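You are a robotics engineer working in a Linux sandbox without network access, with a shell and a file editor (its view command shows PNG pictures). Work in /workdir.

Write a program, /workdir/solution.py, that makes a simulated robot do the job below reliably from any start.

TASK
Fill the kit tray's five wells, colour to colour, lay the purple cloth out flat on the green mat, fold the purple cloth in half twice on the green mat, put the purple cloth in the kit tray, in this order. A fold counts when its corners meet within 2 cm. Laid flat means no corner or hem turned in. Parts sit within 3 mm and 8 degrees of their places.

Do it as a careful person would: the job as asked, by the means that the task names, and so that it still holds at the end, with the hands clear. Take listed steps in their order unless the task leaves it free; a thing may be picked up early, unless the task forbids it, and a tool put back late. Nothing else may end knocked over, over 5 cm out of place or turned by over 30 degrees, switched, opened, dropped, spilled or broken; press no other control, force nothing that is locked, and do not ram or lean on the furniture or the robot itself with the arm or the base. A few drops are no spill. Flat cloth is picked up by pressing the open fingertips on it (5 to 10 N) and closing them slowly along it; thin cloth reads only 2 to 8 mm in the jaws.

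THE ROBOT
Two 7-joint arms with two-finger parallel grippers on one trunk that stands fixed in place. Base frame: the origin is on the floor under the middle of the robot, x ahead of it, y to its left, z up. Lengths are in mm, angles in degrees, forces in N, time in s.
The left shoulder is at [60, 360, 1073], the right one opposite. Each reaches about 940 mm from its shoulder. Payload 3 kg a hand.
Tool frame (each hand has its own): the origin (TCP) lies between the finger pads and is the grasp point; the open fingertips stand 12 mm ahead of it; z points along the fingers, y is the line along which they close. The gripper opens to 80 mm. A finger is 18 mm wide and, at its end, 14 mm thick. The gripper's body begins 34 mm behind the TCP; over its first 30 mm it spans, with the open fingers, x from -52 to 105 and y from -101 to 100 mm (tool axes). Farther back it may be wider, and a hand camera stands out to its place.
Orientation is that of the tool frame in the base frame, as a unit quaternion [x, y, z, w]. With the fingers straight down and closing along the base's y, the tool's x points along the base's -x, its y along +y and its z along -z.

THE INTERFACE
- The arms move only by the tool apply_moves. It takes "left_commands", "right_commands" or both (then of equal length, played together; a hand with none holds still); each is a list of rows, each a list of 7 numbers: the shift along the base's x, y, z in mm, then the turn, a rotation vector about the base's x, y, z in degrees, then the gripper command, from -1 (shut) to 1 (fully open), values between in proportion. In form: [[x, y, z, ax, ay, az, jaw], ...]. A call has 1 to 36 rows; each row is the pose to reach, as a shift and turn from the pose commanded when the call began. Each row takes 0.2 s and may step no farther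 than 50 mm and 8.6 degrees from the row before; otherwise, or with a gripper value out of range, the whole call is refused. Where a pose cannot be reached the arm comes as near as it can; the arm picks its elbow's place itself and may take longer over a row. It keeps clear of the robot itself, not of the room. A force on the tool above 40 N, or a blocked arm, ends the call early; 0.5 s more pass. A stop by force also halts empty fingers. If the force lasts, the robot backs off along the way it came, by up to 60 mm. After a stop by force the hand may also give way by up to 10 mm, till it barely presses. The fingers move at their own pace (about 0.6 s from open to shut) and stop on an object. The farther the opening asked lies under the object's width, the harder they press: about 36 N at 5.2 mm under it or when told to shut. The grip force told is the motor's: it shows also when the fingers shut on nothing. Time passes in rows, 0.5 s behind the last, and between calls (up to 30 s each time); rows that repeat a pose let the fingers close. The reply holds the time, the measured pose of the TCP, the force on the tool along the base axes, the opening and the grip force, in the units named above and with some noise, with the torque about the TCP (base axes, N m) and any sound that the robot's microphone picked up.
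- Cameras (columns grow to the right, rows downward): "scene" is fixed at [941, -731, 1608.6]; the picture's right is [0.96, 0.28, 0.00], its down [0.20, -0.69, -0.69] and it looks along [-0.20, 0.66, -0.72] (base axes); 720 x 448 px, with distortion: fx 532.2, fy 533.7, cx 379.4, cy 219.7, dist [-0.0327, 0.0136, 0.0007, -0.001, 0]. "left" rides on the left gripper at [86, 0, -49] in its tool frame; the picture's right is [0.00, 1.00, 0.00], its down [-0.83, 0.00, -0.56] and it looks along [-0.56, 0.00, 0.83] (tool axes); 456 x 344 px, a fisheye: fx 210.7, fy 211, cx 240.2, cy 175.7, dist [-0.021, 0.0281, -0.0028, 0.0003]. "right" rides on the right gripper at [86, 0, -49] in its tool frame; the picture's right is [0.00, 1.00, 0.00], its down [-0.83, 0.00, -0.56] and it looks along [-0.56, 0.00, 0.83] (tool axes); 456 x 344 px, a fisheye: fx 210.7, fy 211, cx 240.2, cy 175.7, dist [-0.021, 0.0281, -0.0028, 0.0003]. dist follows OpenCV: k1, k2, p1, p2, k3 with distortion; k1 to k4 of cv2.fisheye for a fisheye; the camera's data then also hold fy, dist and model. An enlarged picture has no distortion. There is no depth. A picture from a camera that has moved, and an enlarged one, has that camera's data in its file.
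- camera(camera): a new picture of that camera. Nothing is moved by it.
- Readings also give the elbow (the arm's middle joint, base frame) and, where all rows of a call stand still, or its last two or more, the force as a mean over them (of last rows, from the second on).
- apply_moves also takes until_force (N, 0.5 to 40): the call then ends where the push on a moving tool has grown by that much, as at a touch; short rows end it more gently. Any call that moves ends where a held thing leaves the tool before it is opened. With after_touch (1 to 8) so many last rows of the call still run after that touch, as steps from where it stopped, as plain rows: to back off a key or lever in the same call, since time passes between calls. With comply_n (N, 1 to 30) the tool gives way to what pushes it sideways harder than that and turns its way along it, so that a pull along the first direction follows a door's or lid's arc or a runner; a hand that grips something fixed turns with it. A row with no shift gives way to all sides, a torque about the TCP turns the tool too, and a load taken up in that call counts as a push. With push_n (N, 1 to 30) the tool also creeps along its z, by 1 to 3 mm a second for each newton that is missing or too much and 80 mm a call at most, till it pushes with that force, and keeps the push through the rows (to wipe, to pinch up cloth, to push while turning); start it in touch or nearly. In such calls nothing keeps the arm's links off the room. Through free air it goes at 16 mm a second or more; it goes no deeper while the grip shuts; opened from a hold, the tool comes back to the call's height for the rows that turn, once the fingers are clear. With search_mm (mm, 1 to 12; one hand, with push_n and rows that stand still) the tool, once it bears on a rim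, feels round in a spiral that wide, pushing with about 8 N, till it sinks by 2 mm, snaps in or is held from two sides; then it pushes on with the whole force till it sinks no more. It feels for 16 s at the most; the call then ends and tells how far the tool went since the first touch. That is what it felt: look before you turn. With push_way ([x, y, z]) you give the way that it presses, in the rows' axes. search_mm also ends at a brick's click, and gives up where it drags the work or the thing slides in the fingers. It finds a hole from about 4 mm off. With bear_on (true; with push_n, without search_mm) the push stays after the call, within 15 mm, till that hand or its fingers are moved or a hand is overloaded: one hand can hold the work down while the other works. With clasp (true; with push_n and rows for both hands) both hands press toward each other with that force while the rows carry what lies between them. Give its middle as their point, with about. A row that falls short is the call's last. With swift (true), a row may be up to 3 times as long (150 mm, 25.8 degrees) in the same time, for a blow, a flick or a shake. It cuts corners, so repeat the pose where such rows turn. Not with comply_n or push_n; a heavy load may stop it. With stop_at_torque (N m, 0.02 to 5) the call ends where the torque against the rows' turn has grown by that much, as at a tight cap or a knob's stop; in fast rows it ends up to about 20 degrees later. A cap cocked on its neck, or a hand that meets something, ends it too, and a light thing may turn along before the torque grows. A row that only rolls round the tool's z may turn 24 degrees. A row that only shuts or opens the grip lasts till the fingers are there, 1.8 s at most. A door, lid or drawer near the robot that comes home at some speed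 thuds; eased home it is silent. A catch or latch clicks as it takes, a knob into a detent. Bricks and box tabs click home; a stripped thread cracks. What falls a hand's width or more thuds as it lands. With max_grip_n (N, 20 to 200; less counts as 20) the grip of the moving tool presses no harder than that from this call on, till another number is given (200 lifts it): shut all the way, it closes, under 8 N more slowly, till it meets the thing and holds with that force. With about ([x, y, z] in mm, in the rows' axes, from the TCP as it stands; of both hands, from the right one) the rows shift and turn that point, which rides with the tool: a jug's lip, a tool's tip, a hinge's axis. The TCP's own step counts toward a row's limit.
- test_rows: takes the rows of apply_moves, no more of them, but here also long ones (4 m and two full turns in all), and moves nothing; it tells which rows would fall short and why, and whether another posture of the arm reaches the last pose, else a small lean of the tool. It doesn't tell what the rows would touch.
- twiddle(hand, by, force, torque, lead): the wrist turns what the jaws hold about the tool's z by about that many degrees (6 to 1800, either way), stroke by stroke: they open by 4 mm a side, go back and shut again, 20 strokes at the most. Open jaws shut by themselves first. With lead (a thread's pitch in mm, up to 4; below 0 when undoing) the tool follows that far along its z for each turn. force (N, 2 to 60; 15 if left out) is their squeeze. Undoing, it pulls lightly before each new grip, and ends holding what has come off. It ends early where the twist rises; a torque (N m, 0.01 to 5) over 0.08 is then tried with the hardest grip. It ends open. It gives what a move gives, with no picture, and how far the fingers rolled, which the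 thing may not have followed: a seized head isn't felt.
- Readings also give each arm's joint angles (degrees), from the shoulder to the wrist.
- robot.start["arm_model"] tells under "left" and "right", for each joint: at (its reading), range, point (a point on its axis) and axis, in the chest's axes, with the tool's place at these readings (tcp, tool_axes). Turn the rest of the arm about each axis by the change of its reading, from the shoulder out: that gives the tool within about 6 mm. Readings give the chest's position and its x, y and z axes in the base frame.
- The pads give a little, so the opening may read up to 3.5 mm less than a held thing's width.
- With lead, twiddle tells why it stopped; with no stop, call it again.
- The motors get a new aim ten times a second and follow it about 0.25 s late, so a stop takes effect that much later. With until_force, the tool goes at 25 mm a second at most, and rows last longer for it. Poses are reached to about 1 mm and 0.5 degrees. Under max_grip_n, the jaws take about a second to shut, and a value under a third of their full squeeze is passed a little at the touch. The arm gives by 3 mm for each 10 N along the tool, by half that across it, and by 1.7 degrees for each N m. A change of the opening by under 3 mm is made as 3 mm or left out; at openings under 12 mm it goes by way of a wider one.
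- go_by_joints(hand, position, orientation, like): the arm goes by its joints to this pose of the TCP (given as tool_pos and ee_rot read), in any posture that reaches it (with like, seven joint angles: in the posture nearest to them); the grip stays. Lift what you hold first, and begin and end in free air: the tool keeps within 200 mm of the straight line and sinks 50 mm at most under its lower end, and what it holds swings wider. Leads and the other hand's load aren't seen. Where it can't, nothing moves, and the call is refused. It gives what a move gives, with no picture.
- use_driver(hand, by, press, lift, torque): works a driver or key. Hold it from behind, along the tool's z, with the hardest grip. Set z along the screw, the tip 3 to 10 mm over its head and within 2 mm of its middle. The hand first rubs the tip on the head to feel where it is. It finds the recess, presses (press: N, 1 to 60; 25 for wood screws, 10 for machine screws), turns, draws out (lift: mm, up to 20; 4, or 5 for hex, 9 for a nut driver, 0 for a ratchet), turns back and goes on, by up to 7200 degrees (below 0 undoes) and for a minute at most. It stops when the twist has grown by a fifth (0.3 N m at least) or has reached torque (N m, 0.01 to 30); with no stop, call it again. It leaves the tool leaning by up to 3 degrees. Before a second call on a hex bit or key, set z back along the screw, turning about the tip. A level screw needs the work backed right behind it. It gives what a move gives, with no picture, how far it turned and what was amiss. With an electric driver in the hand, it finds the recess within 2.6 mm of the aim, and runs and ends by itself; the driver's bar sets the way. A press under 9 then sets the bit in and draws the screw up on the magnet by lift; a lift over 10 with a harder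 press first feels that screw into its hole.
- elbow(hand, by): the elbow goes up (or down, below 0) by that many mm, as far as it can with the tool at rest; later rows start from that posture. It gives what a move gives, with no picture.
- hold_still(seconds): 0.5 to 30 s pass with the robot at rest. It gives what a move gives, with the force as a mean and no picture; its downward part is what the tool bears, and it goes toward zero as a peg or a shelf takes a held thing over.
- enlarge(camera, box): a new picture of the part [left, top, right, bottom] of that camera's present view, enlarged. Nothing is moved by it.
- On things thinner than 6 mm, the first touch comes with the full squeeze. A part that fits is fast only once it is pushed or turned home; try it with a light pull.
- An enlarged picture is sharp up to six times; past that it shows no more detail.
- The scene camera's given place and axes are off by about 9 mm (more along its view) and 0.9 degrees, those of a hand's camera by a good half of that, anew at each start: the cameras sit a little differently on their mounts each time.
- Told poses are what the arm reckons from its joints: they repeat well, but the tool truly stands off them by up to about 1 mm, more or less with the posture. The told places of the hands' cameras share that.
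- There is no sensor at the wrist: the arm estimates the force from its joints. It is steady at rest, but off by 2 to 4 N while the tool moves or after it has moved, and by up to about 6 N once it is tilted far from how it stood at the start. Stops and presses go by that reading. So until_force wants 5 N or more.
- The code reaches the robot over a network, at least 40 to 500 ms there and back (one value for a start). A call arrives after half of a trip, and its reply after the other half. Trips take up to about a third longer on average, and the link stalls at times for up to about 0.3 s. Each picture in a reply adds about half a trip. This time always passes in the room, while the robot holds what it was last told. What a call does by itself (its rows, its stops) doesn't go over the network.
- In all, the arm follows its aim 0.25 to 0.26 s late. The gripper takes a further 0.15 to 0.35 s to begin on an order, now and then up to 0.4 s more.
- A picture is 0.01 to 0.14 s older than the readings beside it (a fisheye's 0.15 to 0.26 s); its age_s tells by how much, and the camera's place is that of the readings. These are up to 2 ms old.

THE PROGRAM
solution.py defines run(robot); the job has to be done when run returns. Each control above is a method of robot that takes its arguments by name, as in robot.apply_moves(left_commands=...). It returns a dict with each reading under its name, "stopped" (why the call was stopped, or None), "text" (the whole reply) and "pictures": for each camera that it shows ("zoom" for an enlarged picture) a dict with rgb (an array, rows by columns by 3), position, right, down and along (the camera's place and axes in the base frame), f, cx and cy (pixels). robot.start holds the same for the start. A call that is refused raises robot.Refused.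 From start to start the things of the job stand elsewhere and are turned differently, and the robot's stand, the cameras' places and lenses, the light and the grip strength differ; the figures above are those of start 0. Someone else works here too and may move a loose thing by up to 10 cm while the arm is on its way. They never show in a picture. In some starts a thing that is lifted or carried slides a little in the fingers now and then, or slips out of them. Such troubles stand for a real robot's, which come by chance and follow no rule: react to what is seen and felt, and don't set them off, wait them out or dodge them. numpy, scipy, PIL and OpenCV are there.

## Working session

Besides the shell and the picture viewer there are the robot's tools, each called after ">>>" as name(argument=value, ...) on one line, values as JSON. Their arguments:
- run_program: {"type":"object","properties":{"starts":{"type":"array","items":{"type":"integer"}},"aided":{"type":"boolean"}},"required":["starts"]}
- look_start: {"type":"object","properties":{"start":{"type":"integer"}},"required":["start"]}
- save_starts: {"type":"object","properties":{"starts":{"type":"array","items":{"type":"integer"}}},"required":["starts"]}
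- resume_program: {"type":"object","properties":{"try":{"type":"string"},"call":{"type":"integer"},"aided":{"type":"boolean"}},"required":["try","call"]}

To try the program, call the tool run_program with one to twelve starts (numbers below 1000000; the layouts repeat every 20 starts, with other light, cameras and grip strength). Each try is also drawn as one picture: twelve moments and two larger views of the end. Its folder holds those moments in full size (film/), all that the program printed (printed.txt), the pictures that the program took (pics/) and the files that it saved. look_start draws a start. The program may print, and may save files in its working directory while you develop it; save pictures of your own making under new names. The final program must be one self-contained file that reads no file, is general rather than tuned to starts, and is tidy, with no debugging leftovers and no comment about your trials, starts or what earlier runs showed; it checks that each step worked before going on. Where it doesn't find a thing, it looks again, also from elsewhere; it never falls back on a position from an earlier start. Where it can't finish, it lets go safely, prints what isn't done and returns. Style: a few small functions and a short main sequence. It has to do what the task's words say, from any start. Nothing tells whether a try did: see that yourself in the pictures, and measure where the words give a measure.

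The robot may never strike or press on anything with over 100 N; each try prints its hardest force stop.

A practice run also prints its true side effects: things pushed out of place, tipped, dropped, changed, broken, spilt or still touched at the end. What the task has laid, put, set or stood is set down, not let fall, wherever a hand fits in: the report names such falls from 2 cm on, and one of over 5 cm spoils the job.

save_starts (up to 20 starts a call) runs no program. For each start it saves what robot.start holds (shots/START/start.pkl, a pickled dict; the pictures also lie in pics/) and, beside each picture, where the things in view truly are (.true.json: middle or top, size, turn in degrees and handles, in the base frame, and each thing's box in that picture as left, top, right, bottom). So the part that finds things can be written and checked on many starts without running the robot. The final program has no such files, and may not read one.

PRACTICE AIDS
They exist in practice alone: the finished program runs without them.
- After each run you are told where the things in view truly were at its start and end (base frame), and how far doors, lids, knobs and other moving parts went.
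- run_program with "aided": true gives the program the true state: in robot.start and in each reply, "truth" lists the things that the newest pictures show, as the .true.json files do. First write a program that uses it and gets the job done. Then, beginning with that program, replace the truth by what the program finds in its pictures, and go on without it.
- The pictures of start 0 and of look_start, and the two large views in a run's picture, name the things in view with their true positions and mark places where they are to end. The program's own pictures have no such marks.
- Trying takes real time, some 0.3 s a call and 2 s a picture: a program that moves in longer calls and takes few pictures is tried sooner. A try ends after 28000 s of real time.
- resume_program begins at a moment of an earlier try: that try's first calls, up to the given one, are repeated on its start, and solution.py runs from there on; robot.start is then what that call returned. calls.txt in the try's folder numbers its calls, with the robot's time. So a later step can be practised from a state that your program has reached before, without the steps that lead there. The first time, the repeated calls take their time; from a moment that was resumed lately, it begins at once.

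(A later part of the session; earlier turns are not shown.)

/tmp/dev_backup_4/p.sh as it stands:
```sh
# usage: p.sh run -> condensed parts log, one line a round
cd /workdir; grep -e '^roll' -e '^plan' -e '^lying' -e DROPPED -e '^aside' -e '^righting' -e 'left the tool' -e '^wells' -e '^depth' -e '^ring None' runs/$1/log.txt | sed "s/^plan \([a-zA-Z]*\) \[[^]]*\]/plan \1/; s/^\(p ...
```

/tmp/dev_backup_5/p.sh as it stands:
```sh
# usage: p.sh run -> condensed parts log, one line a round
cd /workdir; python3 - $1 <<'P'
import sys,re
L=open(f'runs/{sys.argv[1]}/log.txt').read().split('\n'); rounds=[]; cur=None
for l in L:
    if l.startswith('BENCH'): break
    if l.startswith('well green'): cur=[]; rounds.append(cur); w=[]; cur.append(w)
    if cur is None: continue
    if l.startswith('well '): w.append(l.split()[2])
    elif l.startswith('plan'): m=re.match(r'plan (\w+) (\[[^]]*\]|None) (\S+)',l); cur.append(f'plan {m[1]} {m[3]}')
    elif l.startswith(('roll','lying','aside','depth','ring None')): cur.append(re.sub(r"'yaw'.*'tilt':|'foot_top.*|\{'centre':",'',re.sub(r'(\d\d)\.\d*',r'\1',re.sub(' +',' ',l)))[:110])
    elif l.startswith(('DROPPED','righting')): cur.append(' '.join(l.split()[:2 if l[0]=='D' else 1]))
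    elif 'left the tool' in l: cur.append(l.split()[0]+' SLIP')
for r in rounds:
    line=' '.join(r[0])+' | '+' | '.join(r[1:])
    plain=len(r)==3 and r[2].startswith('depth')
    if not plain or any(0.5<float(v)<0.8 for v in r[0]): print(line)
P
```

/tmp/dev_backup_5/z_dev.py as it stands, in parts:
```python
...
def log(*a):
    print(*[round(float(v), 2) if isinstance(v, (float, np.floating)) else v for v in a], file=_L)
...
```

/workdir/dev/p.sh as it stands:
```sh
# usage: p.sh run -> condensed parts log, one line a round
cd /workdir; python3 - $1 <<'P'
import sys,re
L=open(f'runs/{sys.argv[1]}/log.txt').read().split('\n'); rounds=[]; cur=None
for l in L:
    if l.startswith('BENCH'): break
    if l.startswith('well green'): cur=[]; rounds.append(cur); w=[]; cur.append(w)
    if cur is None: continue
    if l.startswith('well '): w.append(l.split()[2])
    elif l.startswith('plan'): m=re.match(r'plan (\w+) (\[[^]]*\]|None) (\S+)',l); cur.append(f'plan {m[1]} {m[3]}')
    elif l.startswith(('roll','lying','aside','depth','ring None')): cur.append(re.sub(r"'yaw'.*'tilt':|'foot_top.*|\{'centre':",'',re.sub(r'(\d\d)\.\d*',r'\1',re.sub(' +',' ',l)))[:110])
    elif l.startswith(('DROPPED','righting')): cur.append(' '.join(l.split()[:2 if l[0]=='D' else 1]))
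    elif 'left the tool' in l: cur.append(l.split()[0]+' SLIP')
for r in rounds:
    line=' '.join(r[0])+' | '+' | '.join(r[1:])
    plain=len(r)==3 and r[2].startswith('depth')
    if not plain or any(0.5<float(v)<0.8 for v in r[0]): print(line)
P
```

>>> run_program(starts=[205,206,207,211,212,213,214,215,216,217,220,221], aided=true)

```text
start 205: the program ran to its end; ended at 674 s after 306 calls; force stops 0; side effects: none; picture: runs/063_start205/film.png
truly, at the start (base frame, mm): air bulb middle [655.0, -312.0, 784.0], turned -97.0 degrees; pocket spray middle [604.0, -82.0, 790.0], turned -96.0 degrees; gel pot middle [591.0, -17.0, 763.0], turned -67.0 degrees; key brush middle [587.0, -189.0, 781.0], turned -67.0 degrees; lens pen middle [559.0, -141.0, 773.0], turned -87.0 degrees; purple cloth middle [796.0, -354.0, 760.0], its own corners [[742.0, -428.0, 742.0], [810.0, -380.0, 741.0], [921.0, -359.0, 741.0], [690.0, -272.0, 741.0]], 31% lying open; green mat top [885.0, 360.0, 740.0], turned -90.0 degrees; kit tray top [745.0, -110.0, 744.0], turned -90.0 degrees; portable drive middle [660.0, -510.0, 748.0], turned -86.0 degrees; kit tray middle [776.0, -110.0, 753.0], turned -90.0 degrees; flat mailing box left front ear middle [644.0, -601.0, 741.0], turned to -0.0 degrees (shut 90.0, open 0.0)
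truly, at the end (base frame, mm): air bulb middle [871.0, -35.0, 788.0], turned -89.0 degrees; pocket spray middle [871.0, -82.0, 794.0], turned -29.0 degrees; gel pot middle [871.0, -125.0, 767.0], turned -24.0 degrees; key brush middle [872.0, -163.0, 785.0], turned -32.0 degrees; lens pen middle [872.0, -195.0, 777.0], turned -68.0 degrees; purple cloth middle [737.0, -112.0, 748.0], its own corners [[663.0, -180.0, 746.0], [666.0, -180.0, 748.0], [670.0, -183.0, 754.0], [663.0, -183.0, 745.0]], 27% lying open; green mat top [885.0, 360.0, 740.0], turned -90.0 degrees; kit tray top [745.0, -110.0, 744.0], turned -90.0 degrees; portable drive middle [660.0, -510.0, 748.0], turned -86.0 degrees; blue t-shirt middle [804.0, 554.0, 786.0], its own corners (two of the hem, then the upper outer ends) [[902.0, 511.0, 742.0], [870.0, 530.0, 741.0], [900.0, 594.0, 770.0], [900.0, 579.0, 744.0]], the middle of its top edge [745.0, 576.0, 819.0], 12% lying open; flat mailing box left front ear middle [644.0, -601.0, 741.0], turned to -0.0 degrees (shut 90.0, open 0.0); usb hub middle [800.0, -510.0, 749.0], turned -95.0 degrees; flat mailing box left side middle [740.0, -601.0, 741.0], turned to 0.0 degrees (shut 90.0, open 0.0)
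truly, parts that move: flat mailing box left front ear turns from 90 (shut) to 0 (open) degrees: -0 at the start, -0 to -0 on the way, -0 at the end; flat mailing box left side turns from 90 (shut) to 0 (open) degrees: 0 at the start, 0 to 0 on the way, 0 at the end; flat mailing box left back ear turns from 90 (shut) to 0 (open) degrees: 0 at the start, 0 to 0 on the way, 0 at the end; flat mailing box left lid wing turns from 90 (shut) to 0 (open) degrees: 0 at the start, 0 to 0 on the way, 0 at the end
Done: the five wells are filled and the cloth lies folded in the tray.

start 206: the program ran to its end; ended at 726 s after 308 calls; force stops 0; side effects: none; picture: runs/063_start206/film.png
truly, at the start (base frame, mm): air bulb middle [610.0, -271.0, 784.0], turned -67.0 degrees; pocket spray middle [577.0, -91.0, 790.0], turned -83.0 degrees; gel pot middle [579.0, -19.0, 763.0], turned -101.0 degrees; key brush middle [600.0, -198.0, 781.0], turned -118.0 degrees; lens pen middle [566.0, -155.0, 773.0], turned -78.0 degrees; purple cloth middle [796.0, -354.0, 760.0], its own corners [[742.0, -428.0, 742.0], [810.0, -381.0, 741.0], [921.0, -359.0, 741.0], [690.0, -273.0, 741.0]], 31% lying open; green mat top [885.0, 360.0, 740.0], turned -90.0 degrees; kit tray top [745.0, -110.0, 744.0], turned -90.0 degrees; kit tray middle [776.0, -110.0, 753.0], turned -90.0 degrees; portable drive middle [660.0, -510.0, 748.0], turned -86.0 degrees
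truly, at the end (base frame, mm): air bulb middle [872.0, -35.0, 788.0], turned -80.0 degrees; pocket spray middle [872.0, -82.0, 794.0], turned -26.0 degrees; gel pot middle [871.0, -124.0, 767.0], turned -53.0 degrees; key brush middle [872.0, -164.0, 785.0], turned -81.0 degrees; lens pen middle [872.0, -195.0, 777.0], turned -68.0 degrees; purple cloth middle [742.0, -113.0, 748.0], its own corners [[667.0, -179.0, 747.0], [671.0, -180.0, 748.0], [675.0, -183.0, 751.0], [667.0, -182.0, 745.0]], 27% lying open; green mat top [885.0, 360.0, 740.0], turned -90.0 degrees; kit tray top [745.0, -110.0, 744.0], turned -90.0 degrees; portable drive middle [660.0, -510.0, 748.0], turned -86.0 degrees; blue t-shirt middle [804.0, 554.0, 786.0], its own corners (two of the hem, then the upper outer ends) [[902.0, 510.0, 742.0], [870.0, 529.0, 741.0], [901.0, 593.0, 770.0], [900.0, 579.0, 744.0]], the middle of its top edge [745.0, 575.0, 819.0], 12% lying open; flat mailing box left front ear middle [643.0, -601.0, 741.0], turned to -0.0 degrees (shut 90.0, open 0.0); usb hub middle [800.0, -510.0, 749.0], turned -95.0 degrees; flat mailing box left side middle [740.0, -601.0, 741.0], turned to 0.0 degrees (shut 90.0, open 0.0)
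truly, parts that move: flat mailing box left front ear turns from 90 (shut) to 0 (open) degrees: -0 at the start, -0 to -0 on the way, -0 at the end; flat mailing box left side turns from 90 (shut) to 0 (open) degrees: 0 at the start, 0 to 0 on the way, 0 at the end; flat mailing box left back ear turns from 90 (shut) to 0 (open) degrees: 0 at the start, 0 to 0 on the way, 0 at the end; flat mailing box left lid wing turns from 90 (shut) to 0 (open) degrees: 0 at the start, 0 to 0 on the way, 0 at the end
Done: the five wells are filled and the cloth lies folded in the tray.

start 207: the program ran to its end; ended at 750 s after 306 calls; force stops 0; side effects: none; picture: runs/063_start207/film.png
truly, at the start (base frame, mm): air bulb middle [597.0, -274.0, 784.0], turned -99.0 degrees; pocket spray middle [587.0, -97.0, 790.0], turned -66.0 degrees; gel pot middle [576.0, -15.0, 763.0], turned -82.0 degrees; key brush middle [603.0, -195.0, 781.0], turned -91.0 degrees; lens pen middle [620.0, -145.0, 773.0], turned -66.0 degrees; purple cloth middle [796.0, -354.0, 760.0], its own corners [[742.0, -428.0, 742.0], [810.0, -381.0, 741.0], [921.0, -359.0, 741.0], [690.0, -273.0, 741.0]], 31% lying open; green mat top [885.0, 360.0, 740.0], turned -90.0 degrees; kit tray top [745.0, -110.0, 744.0], turned -90.0 degrees; kit tray middle [776.0, -110.0, 753.0], turned -90.0 degrees
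truly, at the end (base frame, mm): air bulb middle [871.0, -36.0, 788.0], turned -117.0 degrees; pocket spray middle [871.0, -83.0, 794.0], turned -18.0 degrees; gel pot middle [872.0, -125.0, 767.0], turned -49.0 degrees; key brush middle [871.0, -164.0, 785.0], turned -54.0 degrees; lens pen middle [872.0, -196.0, 777.0], turned 4.0 degrees; purple cloth middle [742.0, -114.0, 748.0], its own corners [[668.0, -181.0, 747.0], [669.0, -180.0, 748.0], [673.0, -182.0, 754.0], [667.0, -184.0, 745.0]], 26% lying open; green mat top [885.0, 360.0, 740.0], turned -90.0 degrees; kit tray top [745.0, -111.0, 744.0], turned -90.0 degrees; portable drive middle [660.0, -510.0, 748.0], turned -86.0 degrees; blue t-shirt middle [804.0, 554.0, 786.0], its own corners (two of the hem, then the upper outer ends) [[902.0, 510.0, 742.0], [870.0, 529.0, 741.0], [901.0, 593.0, 770.0], [900.0, 579.0, 744.0]], the middle of its top edge [745.0, 575.0, 819.0], 12% lying open; flat mailing box left front ear middle [643.0, -601.0, 741.0], turned to -0.0 degrees (shut 90.0, open 0.0); usb hub middle [800.0, -510.0, 749.0], turned -95.0 degrees; flat mailing box left side middle [740.0, -601.0, 741.0], turned to 0.0 degrees (shut 90.0, open 0.0)
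truly, parts that move: flat mailing box left front ear turns from 90 (shut) to 0 (open) degrees: -0 at the start, -0 to -0 on the way, -0 at the end; flat mailing box left side turns from 90 (shut) to 0 (open) degrees: 0 at the start, 0 to 0 on the way, 0 at the end; flat mailing box left back ear turns from 90 (shut) to 0 (open) degrees: 0 at the start, 0 to 0 on the way, 0 at the end; flat mailing box left lid wing turns from 90 (shut) to 0 (open) degrees: 0 at the start, 0 to 0 on the way, 0 at the end
Done: the five wells are filled and the cloth lies folded in the tray.

start 211: the program ran to its end; ended at 655 s after 302 calls; force stops 0; side effects: none; picture: runs/063_start211/film.png
truly, at the start (base frame, mm): air bulb middle [642.0, -302.0, 784.0], turned -101.0 degrees; pocket spray middle [609.0, -97.0, 790.0], turned -84.0 degrees; gel pot middle [591.0, -36.0, 763.0], turned -74.0 degrees; key brush middle [603.0, -224.0, 781.0], turned -100.0 degrees; lens pen middle [585.0, -171.0, 773.0], turned -104.0 degrees; purple cloth middle [796.0, -354.0, 760.0], its own corners [[742.0, -428.0, 742.0], [810.0, -380.0, 741.0], [921.0, -359.0, 741.0], [690.0, -272.0, 741.0]], 31% lying open; green mat top [885.0, 360.0, 740.0], turned -90.0 degrees; kit tray top [745.0, -110.0, 744.0], turned -90.0 degrees; portable drive middle [660.0, -510.0, 748.0], turned -86.0 degrees; flat mailing box left front ear middle [644.0, -601.0, 741.0], turned to -0.0 degrees (shut 90.0, open 0.0); usb hub middle [800.0, -510.0, 749.0], turned -95.0 degrees
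truly, at the end (base frame, mm): air bulb middle [872.0, -35.0, 788.0], turned -130.0 degrees; pocket spray middle [872.0, -81.0, 794.0], turned -36.0 degrees; gel pot middle [872.0, -125.0, 767.0], turned -32.0 degrees; key brush middle [872.0, -163.0, 785.0], turned -63.0 degrees; lens pen middle [872.0, -195.0, 777.0], turned -58.0 degrees; purple cloth middle [739.0, -113.0, 748.0], its own corners [[666.0, -182.0, 746.0], [667.0, -180.0, 748.0], [672.0, -183.0, 754.0], [666.0, -184.0, 745.0]], 26% lying open; green mat top [885.0, 360.0, 740.0], turned -90.0 degrees; kit tray top [745.0, -110.0, 744.0], turned -90.0 degrees; portable drive middle [660.0, -510.0, 748.0], turned -86.0 degrees; blue t-shirt middle [804.0, 554.0, 786.0], its own corners (two of the hem, then the upper outer ends) [[902.0, 511.0, 742.0], [870.0, 530.0, 741.0], [900.0, 594.0, 770.0], [900.0, 579.0, 744.0]], the middle of its top edge [745.0, 576.0, 819.0], 12% lying open; flat mailing box left front ear middle [644.0, -601.0, 741.0], turned to -0.0 degrees (shut 90.0, open 0.0); usb hub middle [800.0, -510.0, 749.0], turned -95.0 degrees; flat mailing box left side middle [740.0, -601.0, 741.0], turned to 0.0 degrees (shut 90.0, open 0.0)
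truly, parts that move: flat mailing box left front ear turns from 90 (shut) to 0 (open) degrees: -0 at the start, -0 to -0 on the way, -0 at the end; flat mailing box left side turns from 90 (shut) to 0 (open) degrees: 0 at the start, 0 to 0 on the way, 0 at the end; flat mailing box left back ear turns from 90 (shut) to 0 (open) degrees: 0 at the start, 0 to 0 on the way, 0 at the end; flat mailing box left lid wing turns from 90 (shut) to 0 (open) degrees: 0 at the start, 0 to 0 on the way, 0 at the end
Done: the five wells are filled and the cloth lies folded in the tray.

start 212: the program ran to its end; ended at 763 s after 310 calls; force stops 0; side effects: none; picture: runs/063_start212/film.png
truly, at the start (base frame, mm): air bulb middle [624.0, -264.0, 784.0], turned -101.0 degrees; pocket spray middle [608.0, -85.0, 790.0], turned -88.0 degrees; gel pot middle [601.0, -29.0, 763.0], turned -99.0 degrees; key brush middle [567.0, -188.0, 781.0], turned -79.0 degrees; lens pen middle [613.0, -148.0, 773.0], turned -97.0 degrees; purple cloth middle [796.0, -354.0, 760.0], its own corners [[742.0, -428.0, 742.0], [810.0, -380.0, 741.0], [921.0, -359.0, 741.0], [690.0, -272.0, 741.0]], 31% lying open; green mat top [885.0, 360.0, 740.0], turned -90.0 degrees; kit tray top [745.0, -110.0, 744.0], turned -90.0 degrees; portable drive middle [660.0, -510.0, 748.0], turned -86.0 degrees
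truly, at the end (base frame, mm): air bulb middle [872.0, -35.0, 788.0], turned -138.0 degrees; pocket spray middle [871.0, -81.0, 794.0], turned -16.0 degrees; gel pot middle [871.0, -124.0, 767.0], turned -24.0 degrees; key brush middle [873.0, -163.0, 785.0], turned -45.0 degrees; lens pen middle [872.0, -195.0, 777.0], turned -6.0 degrees; purple cloth middle [740.0, -112.0, 748.0], its own corners [[665.0, -179.0, 747.0], [669.0, -180.0, 748.0], [674.0, -183.0, 751.0], [665.0, -180.0, 745.0]], 26% lying open; green mat top [885.0, 360.0, 740.0], turned -90.0 degrees; kit tray top [745.0, -110.0, 744.0], turned -90.0 degrees; portable drive middle [660.0, -510.0, 748.0], turned -86.0 degrees; blue t-shirt middle [804.0, 554.0, 786.0], its own corners (two of the hem, then the upper outer ends) [[902.0, 511.0, 742.0], [870.0, 530.0, 741.0], [900.0, 594.0, 770.0], [900.0, 579.0, 744.0]], the middle of its top edge [745.0, 576.0, 819.0], 12% lying open; flat mailing box left front ear middle [644.0, -601.0, 741.0], turned to -0.0 degrees (shut 90.0, open 0.0); usb hub middle [800.0, -510.0, 749.0], turned -95.0 degrees; flat mailing box left side middle [740.0, -601.0, 741.0], turned to 0.0 degrees (shut 90.0, open 0.0)
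truly, parts that move: flat mailing box left front ear turns from 90 (shut) to 0 (open) degrees: -0 at the start, -0 to -0 on the way, -0 at the end; flat mailing box left side turns from 90 (shut) to 0 (open) degrees: 0 at the start, 0 to 0 on the way, 0 at the end; flat mailing box left back ear turns from 90 (shut) to 0 (open) degrees: 0 at the start, 0 to 0 on the way, 0 at the end; flat mailing box left lid wing turns from 90 (shut) to 0 (open) degrees: 0 at the start, 0 to 0 on the way, 0 at the end
Done: the five wells are filled and the cloth lies folded in the tray.

start 213: the program ran to its end; ended at 634 s after 316 calls; force stops 0; side effects: none; picture: runs/063_start213/film.png
truly, at the start (base frame, mm): air bulb middle [583.0, -305.0, 784.0], turned -77.0 degrees; pocket spray middle [588.0, -94.0, 790.0], turned -74.0 degrees; gel pot middle [602.0, -28.0, 763.0], turned -67.0 degrees; key brush middle [654.0, -276.0, 781.0], turned -64.0 degrees; lens pen middle [580.0, -195.0, 773.0], turned -111.0 degrees; purple cloth middle [796.0, -354.0, 760.0], its own corners [[742.0, -428.0, 742.0], [810.0, -380.0, 741.0], [921.0, -359.0, 741.0], [690.0, -272.0, 741.0]], 31% lying open; green mat top [885.0, 360.0, 740.0], turned -90.0 degrees; kit tray top [745.0, -110.0, 744.0], turned -90.0 degrees; portable drive middle [660.0, -510.0, 748.0], turned -86.0 degrees; flat mailing box left front ear middle [644.0, -601.0, 741.0], turned to -0.0 degrees (shut 90.0, open 0.0); usb hub middle [800.0, -510.0, 749.0], turned -95.0 degrees; flat mailing box left side middle [740.0, -601.0, 741.0], turned to 0.0 degrees (shut 90.0, open 0.0); kit tray middle [776.0, -110.0, 753.0], turned -90.0 degrees
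truly, at the end (base frame, mm): air bulb middle [871.0, -38.0, 788.0], turned -61.0 degrees; pocket spray middle [871.0, -84.0, 794.0], turned -31.0 degrees; gel pot middle [871.0, -126.0, 767.0], turned -13.0 degrees; key brush middle [871.0, -166.0, 785.0], turned -19.0 degrees; lens pen middle [871.0, -198.0, 777.0], turned -113.0 degrees; purple cloth middle [736.0, -116.0, 748.0], its own corners [[660.0, -181.0, 746.0], [663.0, -181.0, 748.0], [667.0, -184.0, 755.0], [661.0, -184.0, 745.0]], 27% lying open; green mat top [885.0, 360.0, 740.0], turned -90.0 degrees; kit tray top [745.0, -111.0, 744.0], turned -90.0 degrees; portable drive middle [660.0, -510.0, 748.0], turned -86.0 degrees; blue t-shirt middle [804.0, 554.0, 786.0], its own corners (two of the hem, then the upper outer ends) [[902.0, 511.0, 742.0], [870.0, 530.0, 741.0], [900.0, 594.0, 770.0], [900.0, 579.0, 744.0]], the middle of its top edge [745.0, 576.0, 819.0], 12% lying open; flat mailing box left front ear middle [644.0, -601.0, 741.0], turned to -0.0 degrees (shut 90.0, open 0.0); usb hub middle [800.0, -510.0, 749.0], turned -95.0 degrees; flat mailing box left side middle [740.0, -601.0, 741.0], turned to 0.0 degrees (shut 90.0, open 0.0)
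truly, parts that move: flat mailing box left front ear turns from 90 (shut) to 0 (open) degrees: -0 at the start, -0 to -0 on the way, -0 at the end; flat mailing box left side turns from 90 (shut) to 0 (open) degrees: 0 at the start, 0 to 0 on the way, 0 at the end; flat mailing box left back ear turns from 90 (shut) to 0 (open) degrees: 0 at the start, 0 to 0 on the way, 0 at the end; flat mailing box left lid wing turns from 90 (shut) to 0 (open) degrees: 0 at the start, 0 to 0 on the way, 0 at the end; flat mailing box wall top turns from 90 (shut) to 0 (open) degrees: -0 at the start, -0 to -0 on the way, -0 at the end; flat mailing box inner wall turns from 90 (shut) to 0 (open) degrees: 0 at the start, 0 to 0 on the way, 0 at the end
Done: the five wells are filled and the cloth lies folded in the tray.

start 214: the program ran to its end; ended at 662 s after 300 calls; force stops 0; side effects: none; picture: runs/063_start214/film.png
truly, at the start (base frame, mm): air bulb middle [655.0, -328.0, 784.0], turned -53.0 degrees; pocket spray middle [586.0, -89.0, 790.0], turned -89.0 degrees; gel pot middle [603.0, -22.0, 763.0], turned -92.0 degrees; key brush middle [614.0, -244.0, 781.0], turned -118.0 degrees; lens pen middle [581.0, -175.0, 773.0], turned -84.0 degrees; purple cloth middle [796.0, -354.0, 760.0], its own corners [[742.0, -428.0, 742.0], [810.0, -380.0, 741.0], [921.0, -359.0, 741.0], [690.0, -272.0, 741.0]], 31% lying open; green mat top [885.0, 360.0, 740.0], turned -90.0 degrees; kit tray top [745.0, -110.0, 744.0], turned -90.0 degrees; portable drive middle [660.0, -510.0, 748.0], turned -86.0 degrees; flat mailing box left front ear middle [644.0, -601.0, 741.0], turned to -0.0 degrees (shut 90.0, open 0.0); flat mailing box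 left side middle [740.0, -601.0, 741.0], turned to 0.0 degrees (shut 90.0, open 0.0); usb hub middle [800.0, -510.0, 749.0], turned -95.0 degrees
truly, at the end (base frame, mm): air bulb middle [872.0, -35.0, 788.0], turned -79.0 degrees; pocket spray middle [872.0, -81.0, 794.0], turned -51.0 degrees; gel pot middle [872.0, -124.0, 767.0], turned -33.0 degrees; key brush middle [872.0, -163.0, 785.0], turned -77.0 degrees; lens pen middle [872.0, -194.0, 777.0], turned -67.0 degrees; purple cloth middle [741.0, -115.0, 748.0], its own corners [[666.0, -182.0, 746.0], [670.0, -180.0, 748.0], [672.0, -183.0, 752.0], [667.0, -185.0, 745.0]], 26% lying open; green mat top [885.0, 360.0, 740.0], turned -90.0 degrees; kit tray top [745.0, -110.0, 744.0], turned -90.0 degrees; portable drive middle [660.0, -510.0, 748.0], turned -86.0 degrees; blue t-shirt middle [804.0, 554.0, 786.0], its own corners (two of the hem, then the upper outer ends) [[902.0, 511.0, 742.0], [870.0, 530.0, 741.0], [900.0, 594.0, 770.0], [900.0, 579.0, 744.0]], the middle of its top edge [745.0, 576.0, 819.0], 12% lying open; flat mailing box left front ear middle [644.0, -601.0, 741.0], turned to -0.0 degrees (shut 90.0, open 0.0); usb hub middle [800.0, -510.0, 749.0], turned -95.0 degrees; flat mailing box left side middle [740.0, -601.0, 741.0], turned to 0.0 degrees (shut 90.0, open 0.0)
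truly, parts that move: flat mailing box left front ear turns from 90 (shut) to 0 (open) degrees: -0 at the start, -0 to -0 on the way, -0 at the end; flat mailing box left side turns from 90 (shut) to 0 (open) degrees: 0 at the start, 0 to 0 on the way, 0 at the end; flat mailing box left back ear turns from 90 (shut) to 0 (open) degrees: 0 at the start, 0 to 0 on the way, 0 at the end; flat mailing box left lid wing turns from 90 (shut) to 0 (open) degrees: 0 at the start, 0 to 0 on the way, 0 at the end
Done: the five wells are filled and the cloth lies folded in the tray.

start 215: the program ran to its end; ended at 686 s after 300 calls; force stops 0; side effects: none; picture: runs/063_start215/film.png
truly, at the start (base frame, mm): air bulb middle [613.0, -312.0, 784.0], turned -124.0 degrees; pocket spray middle [578.0, -88.0, 790.0], turned -73.0 degrees; gel pot middle [597.0, -16.0, 763.0], turned -96.0 degrees; key brush middle [614.0, -216.0, 781.0], turned -77.0 degrees; lens pen middle [589.0, -158.0, 773.0], turned -70.0 degrees; purple cloth middle [796.0, -354.0, 760.0], its own corners [[742.0, -428.0, 742.0], [810.0, -380.0, 741.0], [921.0, -359.0, 741.0], [690.0, -272.0, 741.0]], 31% lying open; green mat top [885.0, 360.0, 740.0], turned -90.0 degrees; kit tray top [745.0, -110.0, 744.0], turned -90.0 degrees; portable drive middle [660.0, -510.0, 748.0], turned -86.0 degrees; flat mailing box left front ear middle [644.0, -601.0, 741.0], turned to -0.0 degrees (shut 90.0, open 0.0); usb hub middle [800.0, -510.0, 749.0], turned -95.0 degrees; flat mailing box left side middle [740.0, -601.0, 741.0], turned to 0.0 degrees (shut 90.0, open 0.0); kit tray middle [776.0, -110.0, 753.0], turned -90.0 degrees
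truly, at the end (base frame, mm): air bulb middle [872.0, -36.0, 788.0], turned -122.0 degrees; pocket spray middle [871.0, -81.0, 794.0], turned -53.0 degrees; gel pot middle [871.0, -124.0, 767.0], turned -38.0 degrees; key brush middle [871.0, -163.0, 785.0], turned -38.0 degrees; lens pen middle [872.0, -195.0, 777.0], turned -45.0 degrees; purple cloth middle [742.0, -110.0, 748.0], its own corners [[665.0, -176.0, 747.0], [669.0, -175.0, 748.0], [673.0, -177.0, 752.0], [665.0, -180.0, 745.0]], 27% lying open; green mat top [885.0, 360.0, 740.0], turned -90.0 degrees; kit tray top [745.0, -110.0, 744.0], turned -90.0 degrees; portable drive middle [660.0, -510.0, 748.0], turned -86.0 degrees; blue t-shirt middle [804.0, 554.0, 786.0], its own corners (two of the hem, then the upper outer ends) [[902.0, 511.0, 742.0], [870.0, 530.0, 741.0], [900.0, 594.0, 770.0], [900.0, 579.0, 744.0]], the middle of its top edge [745.0, 576.0, 819.0], 12% lying open; flat mailing box left front ear middle [644.0, -601.0, 741.0], turned to -0.0 degrees (shut 90.0, open 0.0); usb hub middle [800.0, -510.0, 749.0], turned -95.0 degrees; flat mailing box left side middle [740.0, -601.0, 741.0], turned to 0.0 degrees (shut 90.0, open 0.0)
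truly, parts that move: flat mailing box left front ear turns from 90 (shut) to 0 (open) degrees: -0 at the start, -0 to -0 on the way, -0 at the end; flat mailing box left side turns from 90 (shut) to 0 (open) degrees: 0 at the start, 0 to 0 on the way, 0 at the end; flat mailing box left back ear turns from 90 (shut) to 0 (open) degrees: 0 at the start, 0 to 0 on the way, 0 at the end; flat mailing box left lid wing turns from 90 (shut) to 0 (open) degrees: 0 at the start, 0 to 0 on the way, 0 at the end; flat mailing box wall top turns from 90 (shut) to 0 (open) degrees: -0 at the start, -0 to -0 on the way, -0 at the end
Done: the five wells are filled and the cloth lies folded in the tray.

start 216: the program ran to its end; ended at 740 s after 316 calls; force stops 0; side effects: none; picture: runs/063_start216/film.png
truly, at the start (base frame, mm): air bulb middle [671.0, -316.0, 784.0], turned -86.0 degrees; pocket spray middle [566.0, -100.0, 790.0], turned -84.0 degrees; gel pot middle [599.0, 0.0, 763.0], turned -67.0 degrees; key brush middle [586.0, -217.0, 781.0], turned -84.0 degrees; lens pen middle [613.0, -56.0, 773.0], turned -98.0 degrees; purple cloth middle [796.0, -354.0, 760.0], its own corners [[742.0, -428.0, 742.0], [810.0, -381.0, 741.0], [921.0, -359.0, 741.0], [690.0, -273.0, 741.0]], 31% lying open; green mat top [885.0, 360.0, 740.0], turned -90.0 degrees; kit tray top [745.0, -110.0, 744.0], turned -90.0 degrees; portable drive middle [660.0, -510.0, 748.0], turned -86.0 degrees; flat mailing box left front ear middle [643.0, -601.0, 741.0], turned to -0.0 degrees (shut 90.0, open 0.0); usb hub middle [800.0, -510.0, 749.0], turned -95.0 degrees; flat mailing box left side middle [740.0, -601.0, 741.0], turned to 0.0 degrees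 (shut 90.0, open 0.0); kit tray middle [776.0, -110.0, 753.0], turned -90.0 degrees
truly, at the end (base frame, mm): air bulb middle [871.0, -36.0, 788.0], turned -99.0 degrees; pocket spray middle [871.0, -83.0, 794.0], turned -55.0 degrees; gel pot middle [872.0, -124.0, 767.0], turned -14.0 degrees; key brush middle [871.0, -164.0, 785.0], turned -46.0 degrees; lens pen middle [871.0, -196.0, 777.0], turned -111.0 degrees; purple cloth middle [741.0, -113.0, 748.0], its own corners [[665.0, -180.0, 747.0], [669.0, -178.0, 748.0], [673.0, -181.0, 753.0], [664.0, -181.0, 745.0]], 26% lying open; green mat top [885.0, 360.0, 740.0], turned -90.0 degrees; kit tray top [745.0, -110.0, 744.0], turned -90.0 degrees; portable drive middle [660.0, -510.0, 748.0], turned -86.0 degrees; blue t-shirt middle [804.0, 554.0, 786.0], its own corners (two of the hem, then the upper outer ends) [[902.0, 510.0, 742.0], [870.0, 529.0, 741.0], [901.0, 593.0, 770.0], [900.0, 579.0, 744.0]], the middle of its top edge [745.0, 575.0, 819.0], 12% lying open; flat mailing box left front ear middle [643.0, -601.0, 741.0], turned to -0.0 degrees (shut 90.0, open 0.0); usb hub middle [800.0, -510.0, 749.0], turned -95.0 degrees; flat mailing box left side middle [740.0, -601.0, 741.0], turned to 0.0 degrees (shut 90.0, open 0.0)
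truly, parts that move: flat mailing box left front ear turns from 90 (shut) to 0 (open) degrees: -0 at the start, -0 to -0 on the way, -0 at the end; flat mailing box left side turns from 90 (shut) to 0 (open) degrees: 0 at the start, 0 to 0 on the way, 0 at the end; flat mailing box left back ear turns from 90 (shut) to 0 (open) degrees: 0 at the start, 0 to 0 on the way, 0 at the end; flat mailing box left lid wing turns from 90 (shut) to 0 (open) degrees: 0 at the start, 0 to 0 on the way, 0 at the end
Done: the five wells are filled and the cloth lies folded in the tray.

start 217: the program ran to its end; ended at 756 s after 359 calls; force stops 0; side effects: none; picture: runs/063_start217/film.png
truly, at the start (base frame, mm): air bulb middle [652.0, -266.0, 784.0], turned -72.0 degrees; pocket spray middle [598.0, -90.0, 790.0], turned -69.0 degrees; gel pot middle [579.0, -15.0, 763.0], turned -92.0 degrees; key brush middle [589.0, -228.0, 781.0], turned -127.0 degrees; lens pen middle [622.0, -146.0, 773.0], turned -95.0 degrees; purple cloth middle [796.0, -354.0, 760.0], its own corners [[742.0, -428.0, 742.0], [810.0, -381.0, 741.0], [921.0, -359.0, 741.0], [690.0, -273.0, 741.0]], 31% lying open; green mat top [885.0, 360.0, 740.0], turned -90.0 degrees; kit tray top [745.0, -110.0, 744.0], turned -90.0 degrees; portable drive middle [660.0, -510.0, 748.0], turned -86.0 degrees; flat mailing box left front ear middle [643.0, -601.0, 741.0], turned to -0.0 degrees (shut 90.0, open 0.0); usb hub middle [800.0, -510.0, 749.0], turned -95.0 degrees; flat mailing box left side middle [740.0, -601.0, 741.0], turned to 0.0 degrees (shut 90.0, open 0.0); flat mailing box left back ear middle [834.0, -601.0, 741.0], turned to 0.0 degrees (shut 90.0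, open 0.0); kit tray middle [776.0, -110.0, 753.0], turned -90.0 degrees; flat mailing box inner wall middle [594.0, -725.0, 741.0], turned to 0.0 degrees (shut 90.0, open 0.0); flat mailing box wall top middle [620.0, -725.0, 741.0], turned to -0.0 degrees (shut 90.0, open 0.0)
truly, at the end (base frame, mm): air bulb middle [871.0, -35.0, 788.0], turned -69.0 degrees; pocket spray middle [872.0, -82.0, 794.0], turned -37.0 degrees; gel pot middle [872.0, -124.0, 767.0], turned -64.0 degrees; key brush middle [872.0, -162.0, 785.0], turned -88.0 degrees; lens pen middle [872.0, -195.0, 777.0], turned -99.0 degrees; purple cloth middle [739.0, -115.0, 748.0], its own corners [[664.0, -184.0, 747.0], [668.0, -182.0, 748.0], [672.0, -183.0, 753.0], [663.0, -186.0, 745.0]], 26% lying open; green mat top [885.0, 360.0, 740.0], turned -90.0 degrees; kit tray top [745.0, -110.0, 744.0], turned -90.0 degrees; portable drive middle [660.0, -510.0, 748.0], turned -86.0 degrees; blue t-shirt middle [804.0, 554.0, 786.0], its own corners (two of the hem, then the upper outer ends) [[902.0, 510.0, 742.0], [870.0, 529.0, 741.0], [901.0, 593.0, 770.0], [900.0, 579.0, 744.0]], the middle of its top edge [745.0, 575.0, 819.0], 12% lying open; flat mailing box left front ear middle [643.0, -601.0, 741.0], turned to -0.0 degrees (shut 90.0, open 0.0); usb hub middle [800.0, -510.0, 749.0], turned -95.0 degrees; flat mailing box left side middle [740.0, -601.0, 741.0], turned to 0.0 degrees (shut 90.0, open 0.0)
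truly, parts that move: flat mailing box left front ear turns from 90 (shut) to 0 (open) degrees: -0 at the start, -0 to -0 on the way, -0 at the end; flat mailing box left side turns from 90 (shut) to 0 (open) degrees: 0 at the start, 0 to 0 on the way, 0 at the end; flat mailing box left back ear turns from 90 (shut) to 0 (open) degrees: 0 at the start, 0 to 0 on the way, 0 at the end; flat mailing box inner wall turns from 90 (shut) to 0 (open) degrees: 0 at the start, 0 to 0 on the way, 0 at the end; flat mailing box wall top turns from 90 (shut) to 0 (open) degrees: -0 at the start, -0 to -0 on the way, -0 at the end; flat mailing box left lid wing turns from 90 (shut) to 0 (open) degrees: 0 at the start, 0 to 0 on the way, 0 at the end
Done: the five wells are filled and the cloth lies folded in the tray.

start 220: the program ran to its end; ended at 667 s after 300 calls; force stops 0; side effects: none; picture: runs/063_start220/film.png
truly, at the start (base frame, mm): air bulb middle [661.0, -312.0, 784.0], turned -93.0 degrees; pocket spray middle [574.0, -81.0, 790.0], turned -85.0 degrees; gel pot middle [602.0, -9.0, 763.0], turned -107.0 degrees; key brush middle [567.0, -243.0, 781.0], turned -90.0 degrees; lens pen middle [606.0, -135.0, 773.0], turned -105.0 degrees; purple cloth middle [796.0, -354.0, 760.0], its own corners [[742.0, -428.0, 742.0], [810.0, -380.0, 741.0], [921.0, -359.0, 741.0], [690.0, -272.0, 741.0]], 31% lying open; green mat top [885.0, 360.0, 740.0], turned -90.0 degrees; kit tray top [745.0, -110.0, 744.0], turned -90.0 degrees; portable drive middle [660.0, -510.0, 748.0], turned -86.0 degrees; kit tray middle [776.0, -110.0, 753.0], turned -90.0 degrees; flat mailing box left front ear middle [644.0, -601.0, 741.0],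 turned to -0.0 degrees (shut 90.0, open 0.0); usb hub middle [800.0, -510.0, 749.0], turned -95.0 degrees; flat mailing box left side middle [740.0, -601.0, 741.0], turned to 0.0 degrees (shut 90.0, open 0.0)
truly, at the end (base frame, mm): air bulb middle [871.0, -36.0, 788.0], turned -135.0 degrees; pocket spray middle [872.0, -82.0, 794.0], turned -65.0 degrees; gel pot middle [873.0, -124.0, 767.0], turned -44.0 degrees; key brush middle [872.0, -163.0, 785.0], turned -49.0 degrees; lens pen middle [873.0, -195.0, 777.0], turned -136.0 degrees; purple cloth middle [741.0, -116.0, 748.0], its own corners [[670.0, -187.0, 747.0], [667.0, -181.0, 747.0], [676.0, -186.0, 755.0], [668.0, -188.0, 745.0]], 27% lying open; green mat top [885.0, 360.0, 740.0], turned -90.0 degrees; kit tray top [745.0, -110.0, 744.0], turned -90.0 degrees; portable drive middle [660.0, -510.0, 748.0], turned -86.0 degrees; blue t-shirt middle [804.0, 554.0, 786.0], its own corners (two of the hem, then the upper outer ends) [[902.0, 511.0, 742.0], [870.0, 530.0, 741.0], [900.0, 594.0, 770.0], [900.0, 579.0, 744.0]], the middle of its top edge [745.0, 576.0, 819.0], 12% lying open; flat mailing box left front ear middle [644.0, -601.0, 741.0], turned to -0.0 degrees (shut 90.0, open 0.0); usb hub middle [800.0, -510.0, 749.0], turned -95.0 degrees; flat mailing box left side middle [740.0, -601.0, 741.0], turned to 0.0 degrees (shut 90.0, open 0.0)
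truly, parts that move: flat mailing box left front ear turns from 90 (shut) to 0 (open) degrees: -0 at the start, -0 to -0 on the way, -0 at the end; flat mailing box left side turns from 90 (shut) to 0 (open) degrees: 0 at the start, 0 to 0 on the way, 0 at the end; flat mailing box left back ear turns from 90 (shut) to 0 (open) degrees: 0 at the start, 0 to 0 on the way, 0 at the end; flat mailing box left lid wing turns from 90 (shut) to 0 (open) degrees: 0 at the start, 0 to 0 on the way, 0 at the end
Done: the five wells are filled and the cloth lies folded in the tray.

start 221: the program ran to its end; ended at 751 s after 296 calls; force stops 0; side effects: none; picture: runs/063_start221/film.png
truly, at the start (base frame, mm): air bulb middle [611.0, -280.0, 784.0], turned -108.0 degrees; pocket spray middle [612.0, -80.0, 790.0], turned -107.0 degrees; gel pot middle [584.0, -11.0, 763.0], turned -77.0 degrees; key brush middle [604.0, -225.0, 781.0], turned -92.0 degrees; lens pen middle [571.0, -161.0, 773.0], turned -89.0 degrees; purple cloth middle [796.0, -354.0, 760.0], its own corners [[742.0, -428.0, 742.0], [810.0, -380.0, 741.0], [921.0, -359.0, 741.0], [690.0, -272.0, 741.0]], 31% lying open; green mat top [885.0, 360.0, 740.0], turned -90.0 degrees; kit tray top [745.0, -110.0, 744.0], turned -90.0 degrees; portable drive middle [660.0, -510.0, 748.0], turned -86.0 degrees; usb hub middle [800.0, -510.0, 749.0], turned -95.0 degrees; flat mailing box left front ear middle [644.0, -601.0, 741.0], turned to -0.0 degrees (shut 90.0, open 0.0)
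truly, at the end (base frame, mm): air bulb middle [870.0, -35.0, 788.0], turned -150.0 degrees; pocket spray middle [870.0, -80.0, 794.0], turned -104.0 degrees; gel pot middle [871.0, -124.0, 767.0], turned -54.0 degrees; key brush middle [872.0, -164.0, 785.0], turned -52.0 degrees; lens pen middle [872.0, -194.0, 777.0], turned -75.0 degrees; purple cloth middle [740.0, -114.0, 748.0], its own corners [[665.0, -182.0, 746.0], [668.0, -181.0, 748.0], [672.0, -182.0, 753.0], [666.0, -185.0, 745.0]], 26% lying open; green mat top [885.0, 360.0, 740.0], turned -90.0 degrees; kit tray top [744.0, -110.0, 744.0], turned -90.0 degrees; portable drive middle [660.0, -510.0, 748.0], turned -86.0 degrees; blue t-shirt middle [804.0, 554.0, 786.0], its own corners (two of the hem, then the upper outer ends) [[902.0, 511.0, 742.0], [870.0, 530.0, 741.0], [900.0, 594.0, 770.0], [900.0, 579.0, 744.0]], the middle of its top edge [745.0, 576.0, 819.0], 12% lying open; flat mailing box left front ear middle [644.0, -601.0, 741.0], turned to -0.0 degrees (shut 90.0, open 0.0); usb hub middle [800.0, -510.0, 749.0], turned -95.0 degrees; flat mailing box left side middle [740.0, -601.0, 741.0], turned to 0.0 degrees (shut 90.0, open 0.0)
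truly, parts that move: flat mailing box left front ear turns from 90 (shut) to 0 (open) degrees: -0 at the start, -0 to -0 on the way, -0 at the end; flat mailing box left side turns from 90 (shut) to 0 (open) degrees: 0 at the start, 0 to 0 on the way, 0 at the end; flat mailing box left back ear turns from 90 (shut) to 0 (open) degrees: 0 at the start, 0 to 0 on the way, 0 at the end; flat mailing box left lid wing turns from 90 (shut) to 0 (open) degrees: 0 at the start, 0 to 0 on the way, 0 at the end; flat mailing box wall top turns from 90 (shut) to 0 (open) degrees: -0 at the start, -0 to -0 on the way, -0 at the end
Done: the five wells are filled and the cloth lies folded in the tray.
```

```bash
cd /workdir && python3 dev/fstat.py 063 | sed 's/ laid\[[^]]*\]//g; s/  */ /g; s/\. / /g; s/\.\]/]/g'; for s in 205 206 207 211 212 213 214 215 216 217 220 221; do echo "== $s $(grep -c -e 'left the tool' runs/063_start$s/log.txt) slips; $(grep -c TROUBLE runs/063_start$s/log.txt) troubles; pinches $(grep -c '^corner' runs/063_start$s/log.txt); flat checks $(grep -c '^flat?' runs/063_start$s/log.txt)"; sh dev/p.sh 063_start$s | grep -v '| $'; done; cat runs/063_start217/printed.txt | head
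```

```text
063_start205 F1 L[-1 1] R[-2 0] z11 | F2 in[-2 0] out[ 1 -3] max9 z18 | ST [ 0 -3][ 7 -3][3 0] max11 z20 ext[154 159]
063_start206 F1 L[-1 0] R[-3 2] z15 | F2 in[-2 0] out[-1 -2] max6 z17 | ST [ 0 -3][ 8 -4][ 4 -1] max10 z20 ext[156 161]
063_start207 F1 L[-2 -1] R[ 0 -1] z12 | F2 in[-4 0] out[-5 -1] max10 z18 | ST [-1 -3][ 5 -1][1 1] max11 z21 ext[156 163]
063_start211 F1 L[-1 -1] R[6 1] z14 | F2 in[-4 -1] out[-3 -1] max8 z18 | ST [ 0 -2][ 6 -1][1 2] max11 z20 ext[155 160]
063_start212 F1 L[-2 -2] R[ 5 -1] z12 | F2 in[-1 -3] out[ 0 -3] max7 z17 | ST [ 0 -1][ 9 -4][ 4 -1] max11 z21 ext[155 160]
063_start213 F1 L[-3 1] R[2 1] z12 | F2 in[-3 -1] out[ 0 -2] max10 z18 | ST [ 1 -3][ 7 -3][3 0] max12 z20 ext[158 165]
063_start214 F1 L[-1 2] R[1 0] z12 | F2 in[-4 0] out[-1 0] max7 z19 | ST [ 1 -3][ 6 -1][4 2] max9 z20 ext[156 161]
063_start215 F1 L[-1 0] R[-1 0] z12 | F2 in[-2 2] out[ 0 -1] max8 z18 | ST [ 0 -4][ 8 -1][4 1] max11 z21 ext[159 165]
063_start216 F1 L[-1 -1] R[0 0] z11 | F2 in[-1 0] out[0 0] max8 z17 | ST [-1 -1][ 8 -1][4 2] max12 z21 ext[158 164]
063_start217 F1 L[0 0] R[0 1] z11 | F2 in[-2 2] out[0 0] max8 z18 | ST [-1 -2][8 1][4 2] max12 z21 ext[155 160]
063_start220 F1 L[-8 -4] R[-2 -2] z15 | F2 in[-2 0] out[-10 5] max12 z23 | ST [-2 -1][6 1][-3 6] max13 z19 ext[155 160]
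063_start221 F1 L[-1 -1] R[-1 1] z11 | F2 in[-4 2] out[-2 -1] max9 z18 | ST [ 1 -3][7 0][3 1] max10 z20 ext[156 161]
1 12 mean [-1.8 -0.5 4.8 0.4 0.2 1.6] sd [2 1.5 1.5 2.6 1.1 0.5]
2 12 mean [-2.6 0.1 7.8 -1.8 -0.8 0.8] sd [1.1 1.4 1.3 2.9 2 0.6]
3 12 mean [-0.2 -2.4 -1.6 7.1 -1.4 6.5 2.7 1.2 1.3] sd [0.9 1 0.5 1.1 1.7 1.6 2 1.8 0.6]
== 205 0 slips; 0 troubles; pinches 1; flat checks 2
== 206 0 slips; 0 troubles; pinches 1; flat checks 2
== 207 0 slips; 0 troubles; pinches 1; flat checks 2
== 211 0 slips; 0 troubles; pinches 1; flat checks 2
== 212 0 slips; 0 troubles; pinches 1; flat checks 2
== 213 0 slips; 0 troubles; pinches 1; flat checks 2
1.0 0.97 0.22 0.34 0.0 | plan blue 16.43 | depth -1.69 | depth 16
== 214 0 slips; 0 troubles; pinches 1; flat checks 2
== 215 0 slips; 0 troubles; pinches 1; flat checks 2
== 216 1 slips; 0 troubles; pinches 1; flat checks 2
1.0 0.97 0.22 0.32 0.0 | plan blue 16.87 | #79 SLIP
== 217 0 slips; 0 troubles; pinches 1; flat checks 2
1.0 0.0 0.22 0.34 0.0 | plan red -0.94 | aside yellow [ 785 105 810 32 32 -180 40 ]
== 220 0 slips; 0 troubles; pinches 1; flat checks 2
== 221 0 slips; 0 troubles; pinches 1; flat checks 2
Done: the five wells are filled and the cloth lies folded in the tray.
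```

View /workdir/runs/063_start217/film.png

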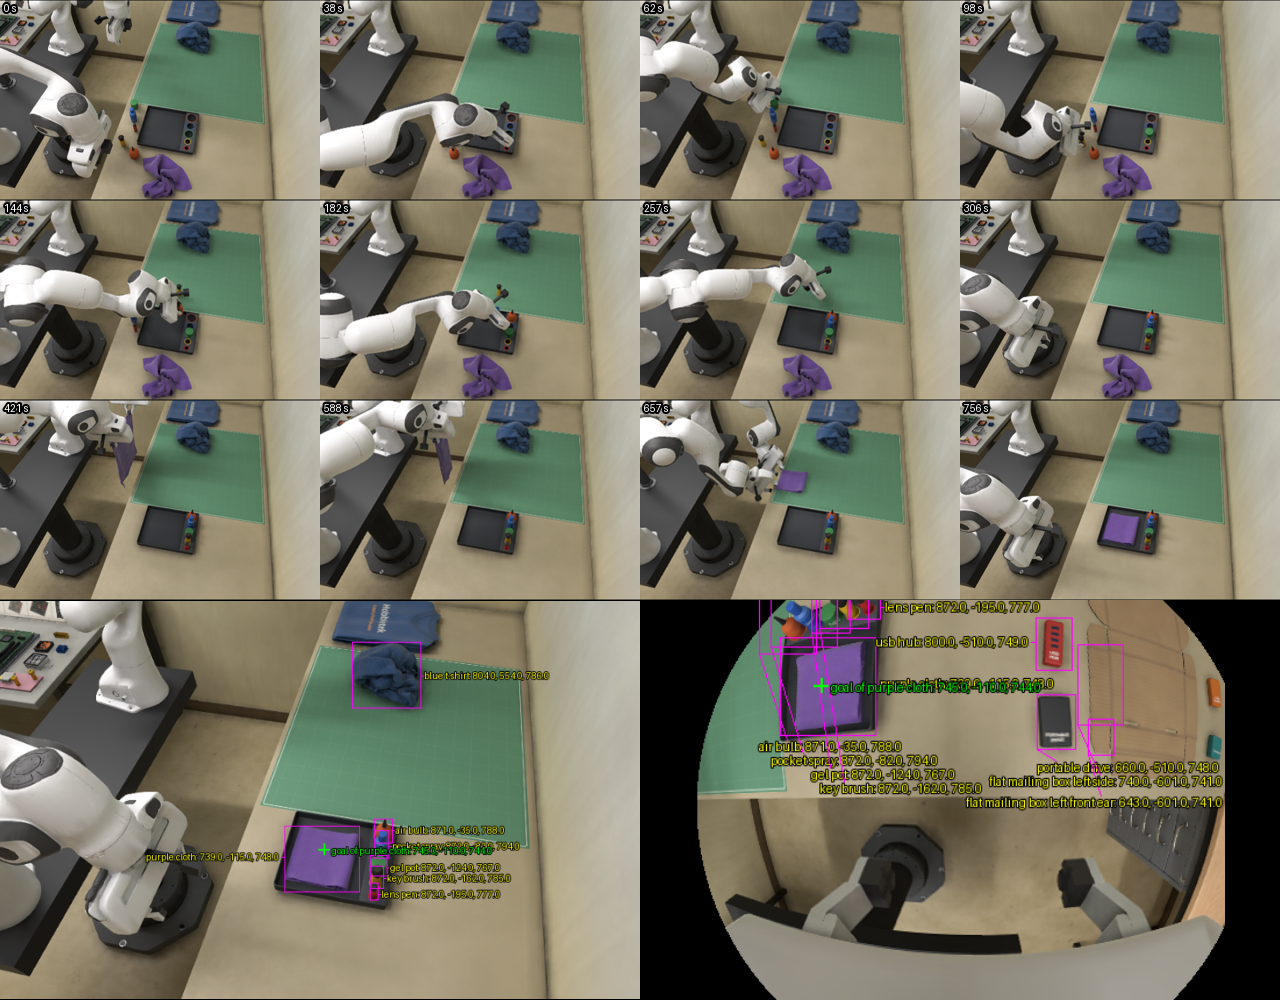

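```bash
cd /workdir && ls runs/063_start216/ | head -20; python3 - <<'EOF'
import glob,re,numpy as np
for run in sorted(glob.glob('runs/06[0-3]_*'))+sorted(glob.glob('runs/05[5-9]_*')):
    try: L=open(run+'/log.txt').read().split('\n')
    except: continue
    pos={}; ev=[]; disturbed=False
    for l in L:
        if 'DROPPED' in l or 'left the tool' in l or l.startswith('aside'): disturbed=True
        m=re.match(r'found (\w+) \[([^]]*)\]',l)
        if m and not disturbed:
            p=np.array(m[2].split(),float)
            if m[1] in pos and np.linalg.norm(p-pos[m[1]])>12: ev.append((m[1],(p-pos[m[1]]).round()[:2].tolist()))
            pos[m[1]]=p
        m=re.match(r'tray \[([^]]*)\] \S+ \[[^]]*\] (\S+)',l)
        if m and float(m[2])>0.6 and np.linalg.norm(np.array(m[1].split(),float))>6: ev.append(('tray',m[1]))
    T=[l for l in L if l.startswith('sheet')]
    C=[l for l in L if l.startswith('corner')]
    c=re.search(r'\[([^]]*)\]',C[0])[1] if C else ''
    if c:
        c=np.array(c.split(),float)
        if min(np.linalg.norm(c-q) for q in ([690,-273],[921,-359],[742,-428]))>15: ev.append(('cloth',c))
    if ev: print(run,ev)
EOF
```

```text
calls.txt
d001_tray.jpg
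d002_green.jpg
d003_green.jpg
d004_green.jpg
d005_tray.jpg
d006_orange.jpg
d007_orange.jpg
d008_orange.jpg
d009_tray.jpg
d010_blue.jpg
d011_tray.jpg
d012_blue.jpg
d013_blue.jpg
d014_blue.jpg
d015_tray.jpg
d016_red.jpg
d017_red.jpg
d018_red.jpg
d019_tray.jpg
runs/061_start102 [('green', [10.0, 52.0])]
runs/061_start7 [('green', [71.0, 57.0])]
runs/062_start7 [('tray', '-23.21  -1.07'), ('tray', '16.69  1.12')]
runs/063_start213 [('tray', '-6.37 -0.11')]
runs/057_start0 [('tray', '-40.08  -2.78'), ('tray', '-13.92  -3.12'), ('tray', '-10.9   -2.44')]
runs/057_start1 [('tray', '-15.53  -0.94'), ('tray', '-20.32  -1.34'), ('tray', '-20.78  -1.22'), ('tray', '-8.39 -0.95'), ('tray', '-8.58 -1.15')]
runs/057_start13 [('tray', '-26.48  -1.44')]
runs/057_start2 [('tray', '-11.35  -0.62'), ('tray', '-11.51  -0.91'), ('tray', '-12.48  -0.83')]
runs/057_start3 [('tray', '-20.07  -0.4 '), ('tray', '-19.4   -0.92'), ('tray', '-20.08  -0.53'), ('tray', '-8.93 -0.26')]
runs/057_start4 [('tray', '-9.14  0.02'), ('tray', '-14.81  -0.72')]
runs/057_start5 [('tray', '-8.68 -1.88'), ('tray', '-12.62  -2.24'), ('tray', '-11.9   -2.07')]
runs/058_start9 [('green', [35.0, 89.0])]
runs/059_start3 [('green', [55.0, 46.0])]
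runs/059_start7 [('tray', '16.53  3.16'), ('tray', '-10.27   0.16')]
```

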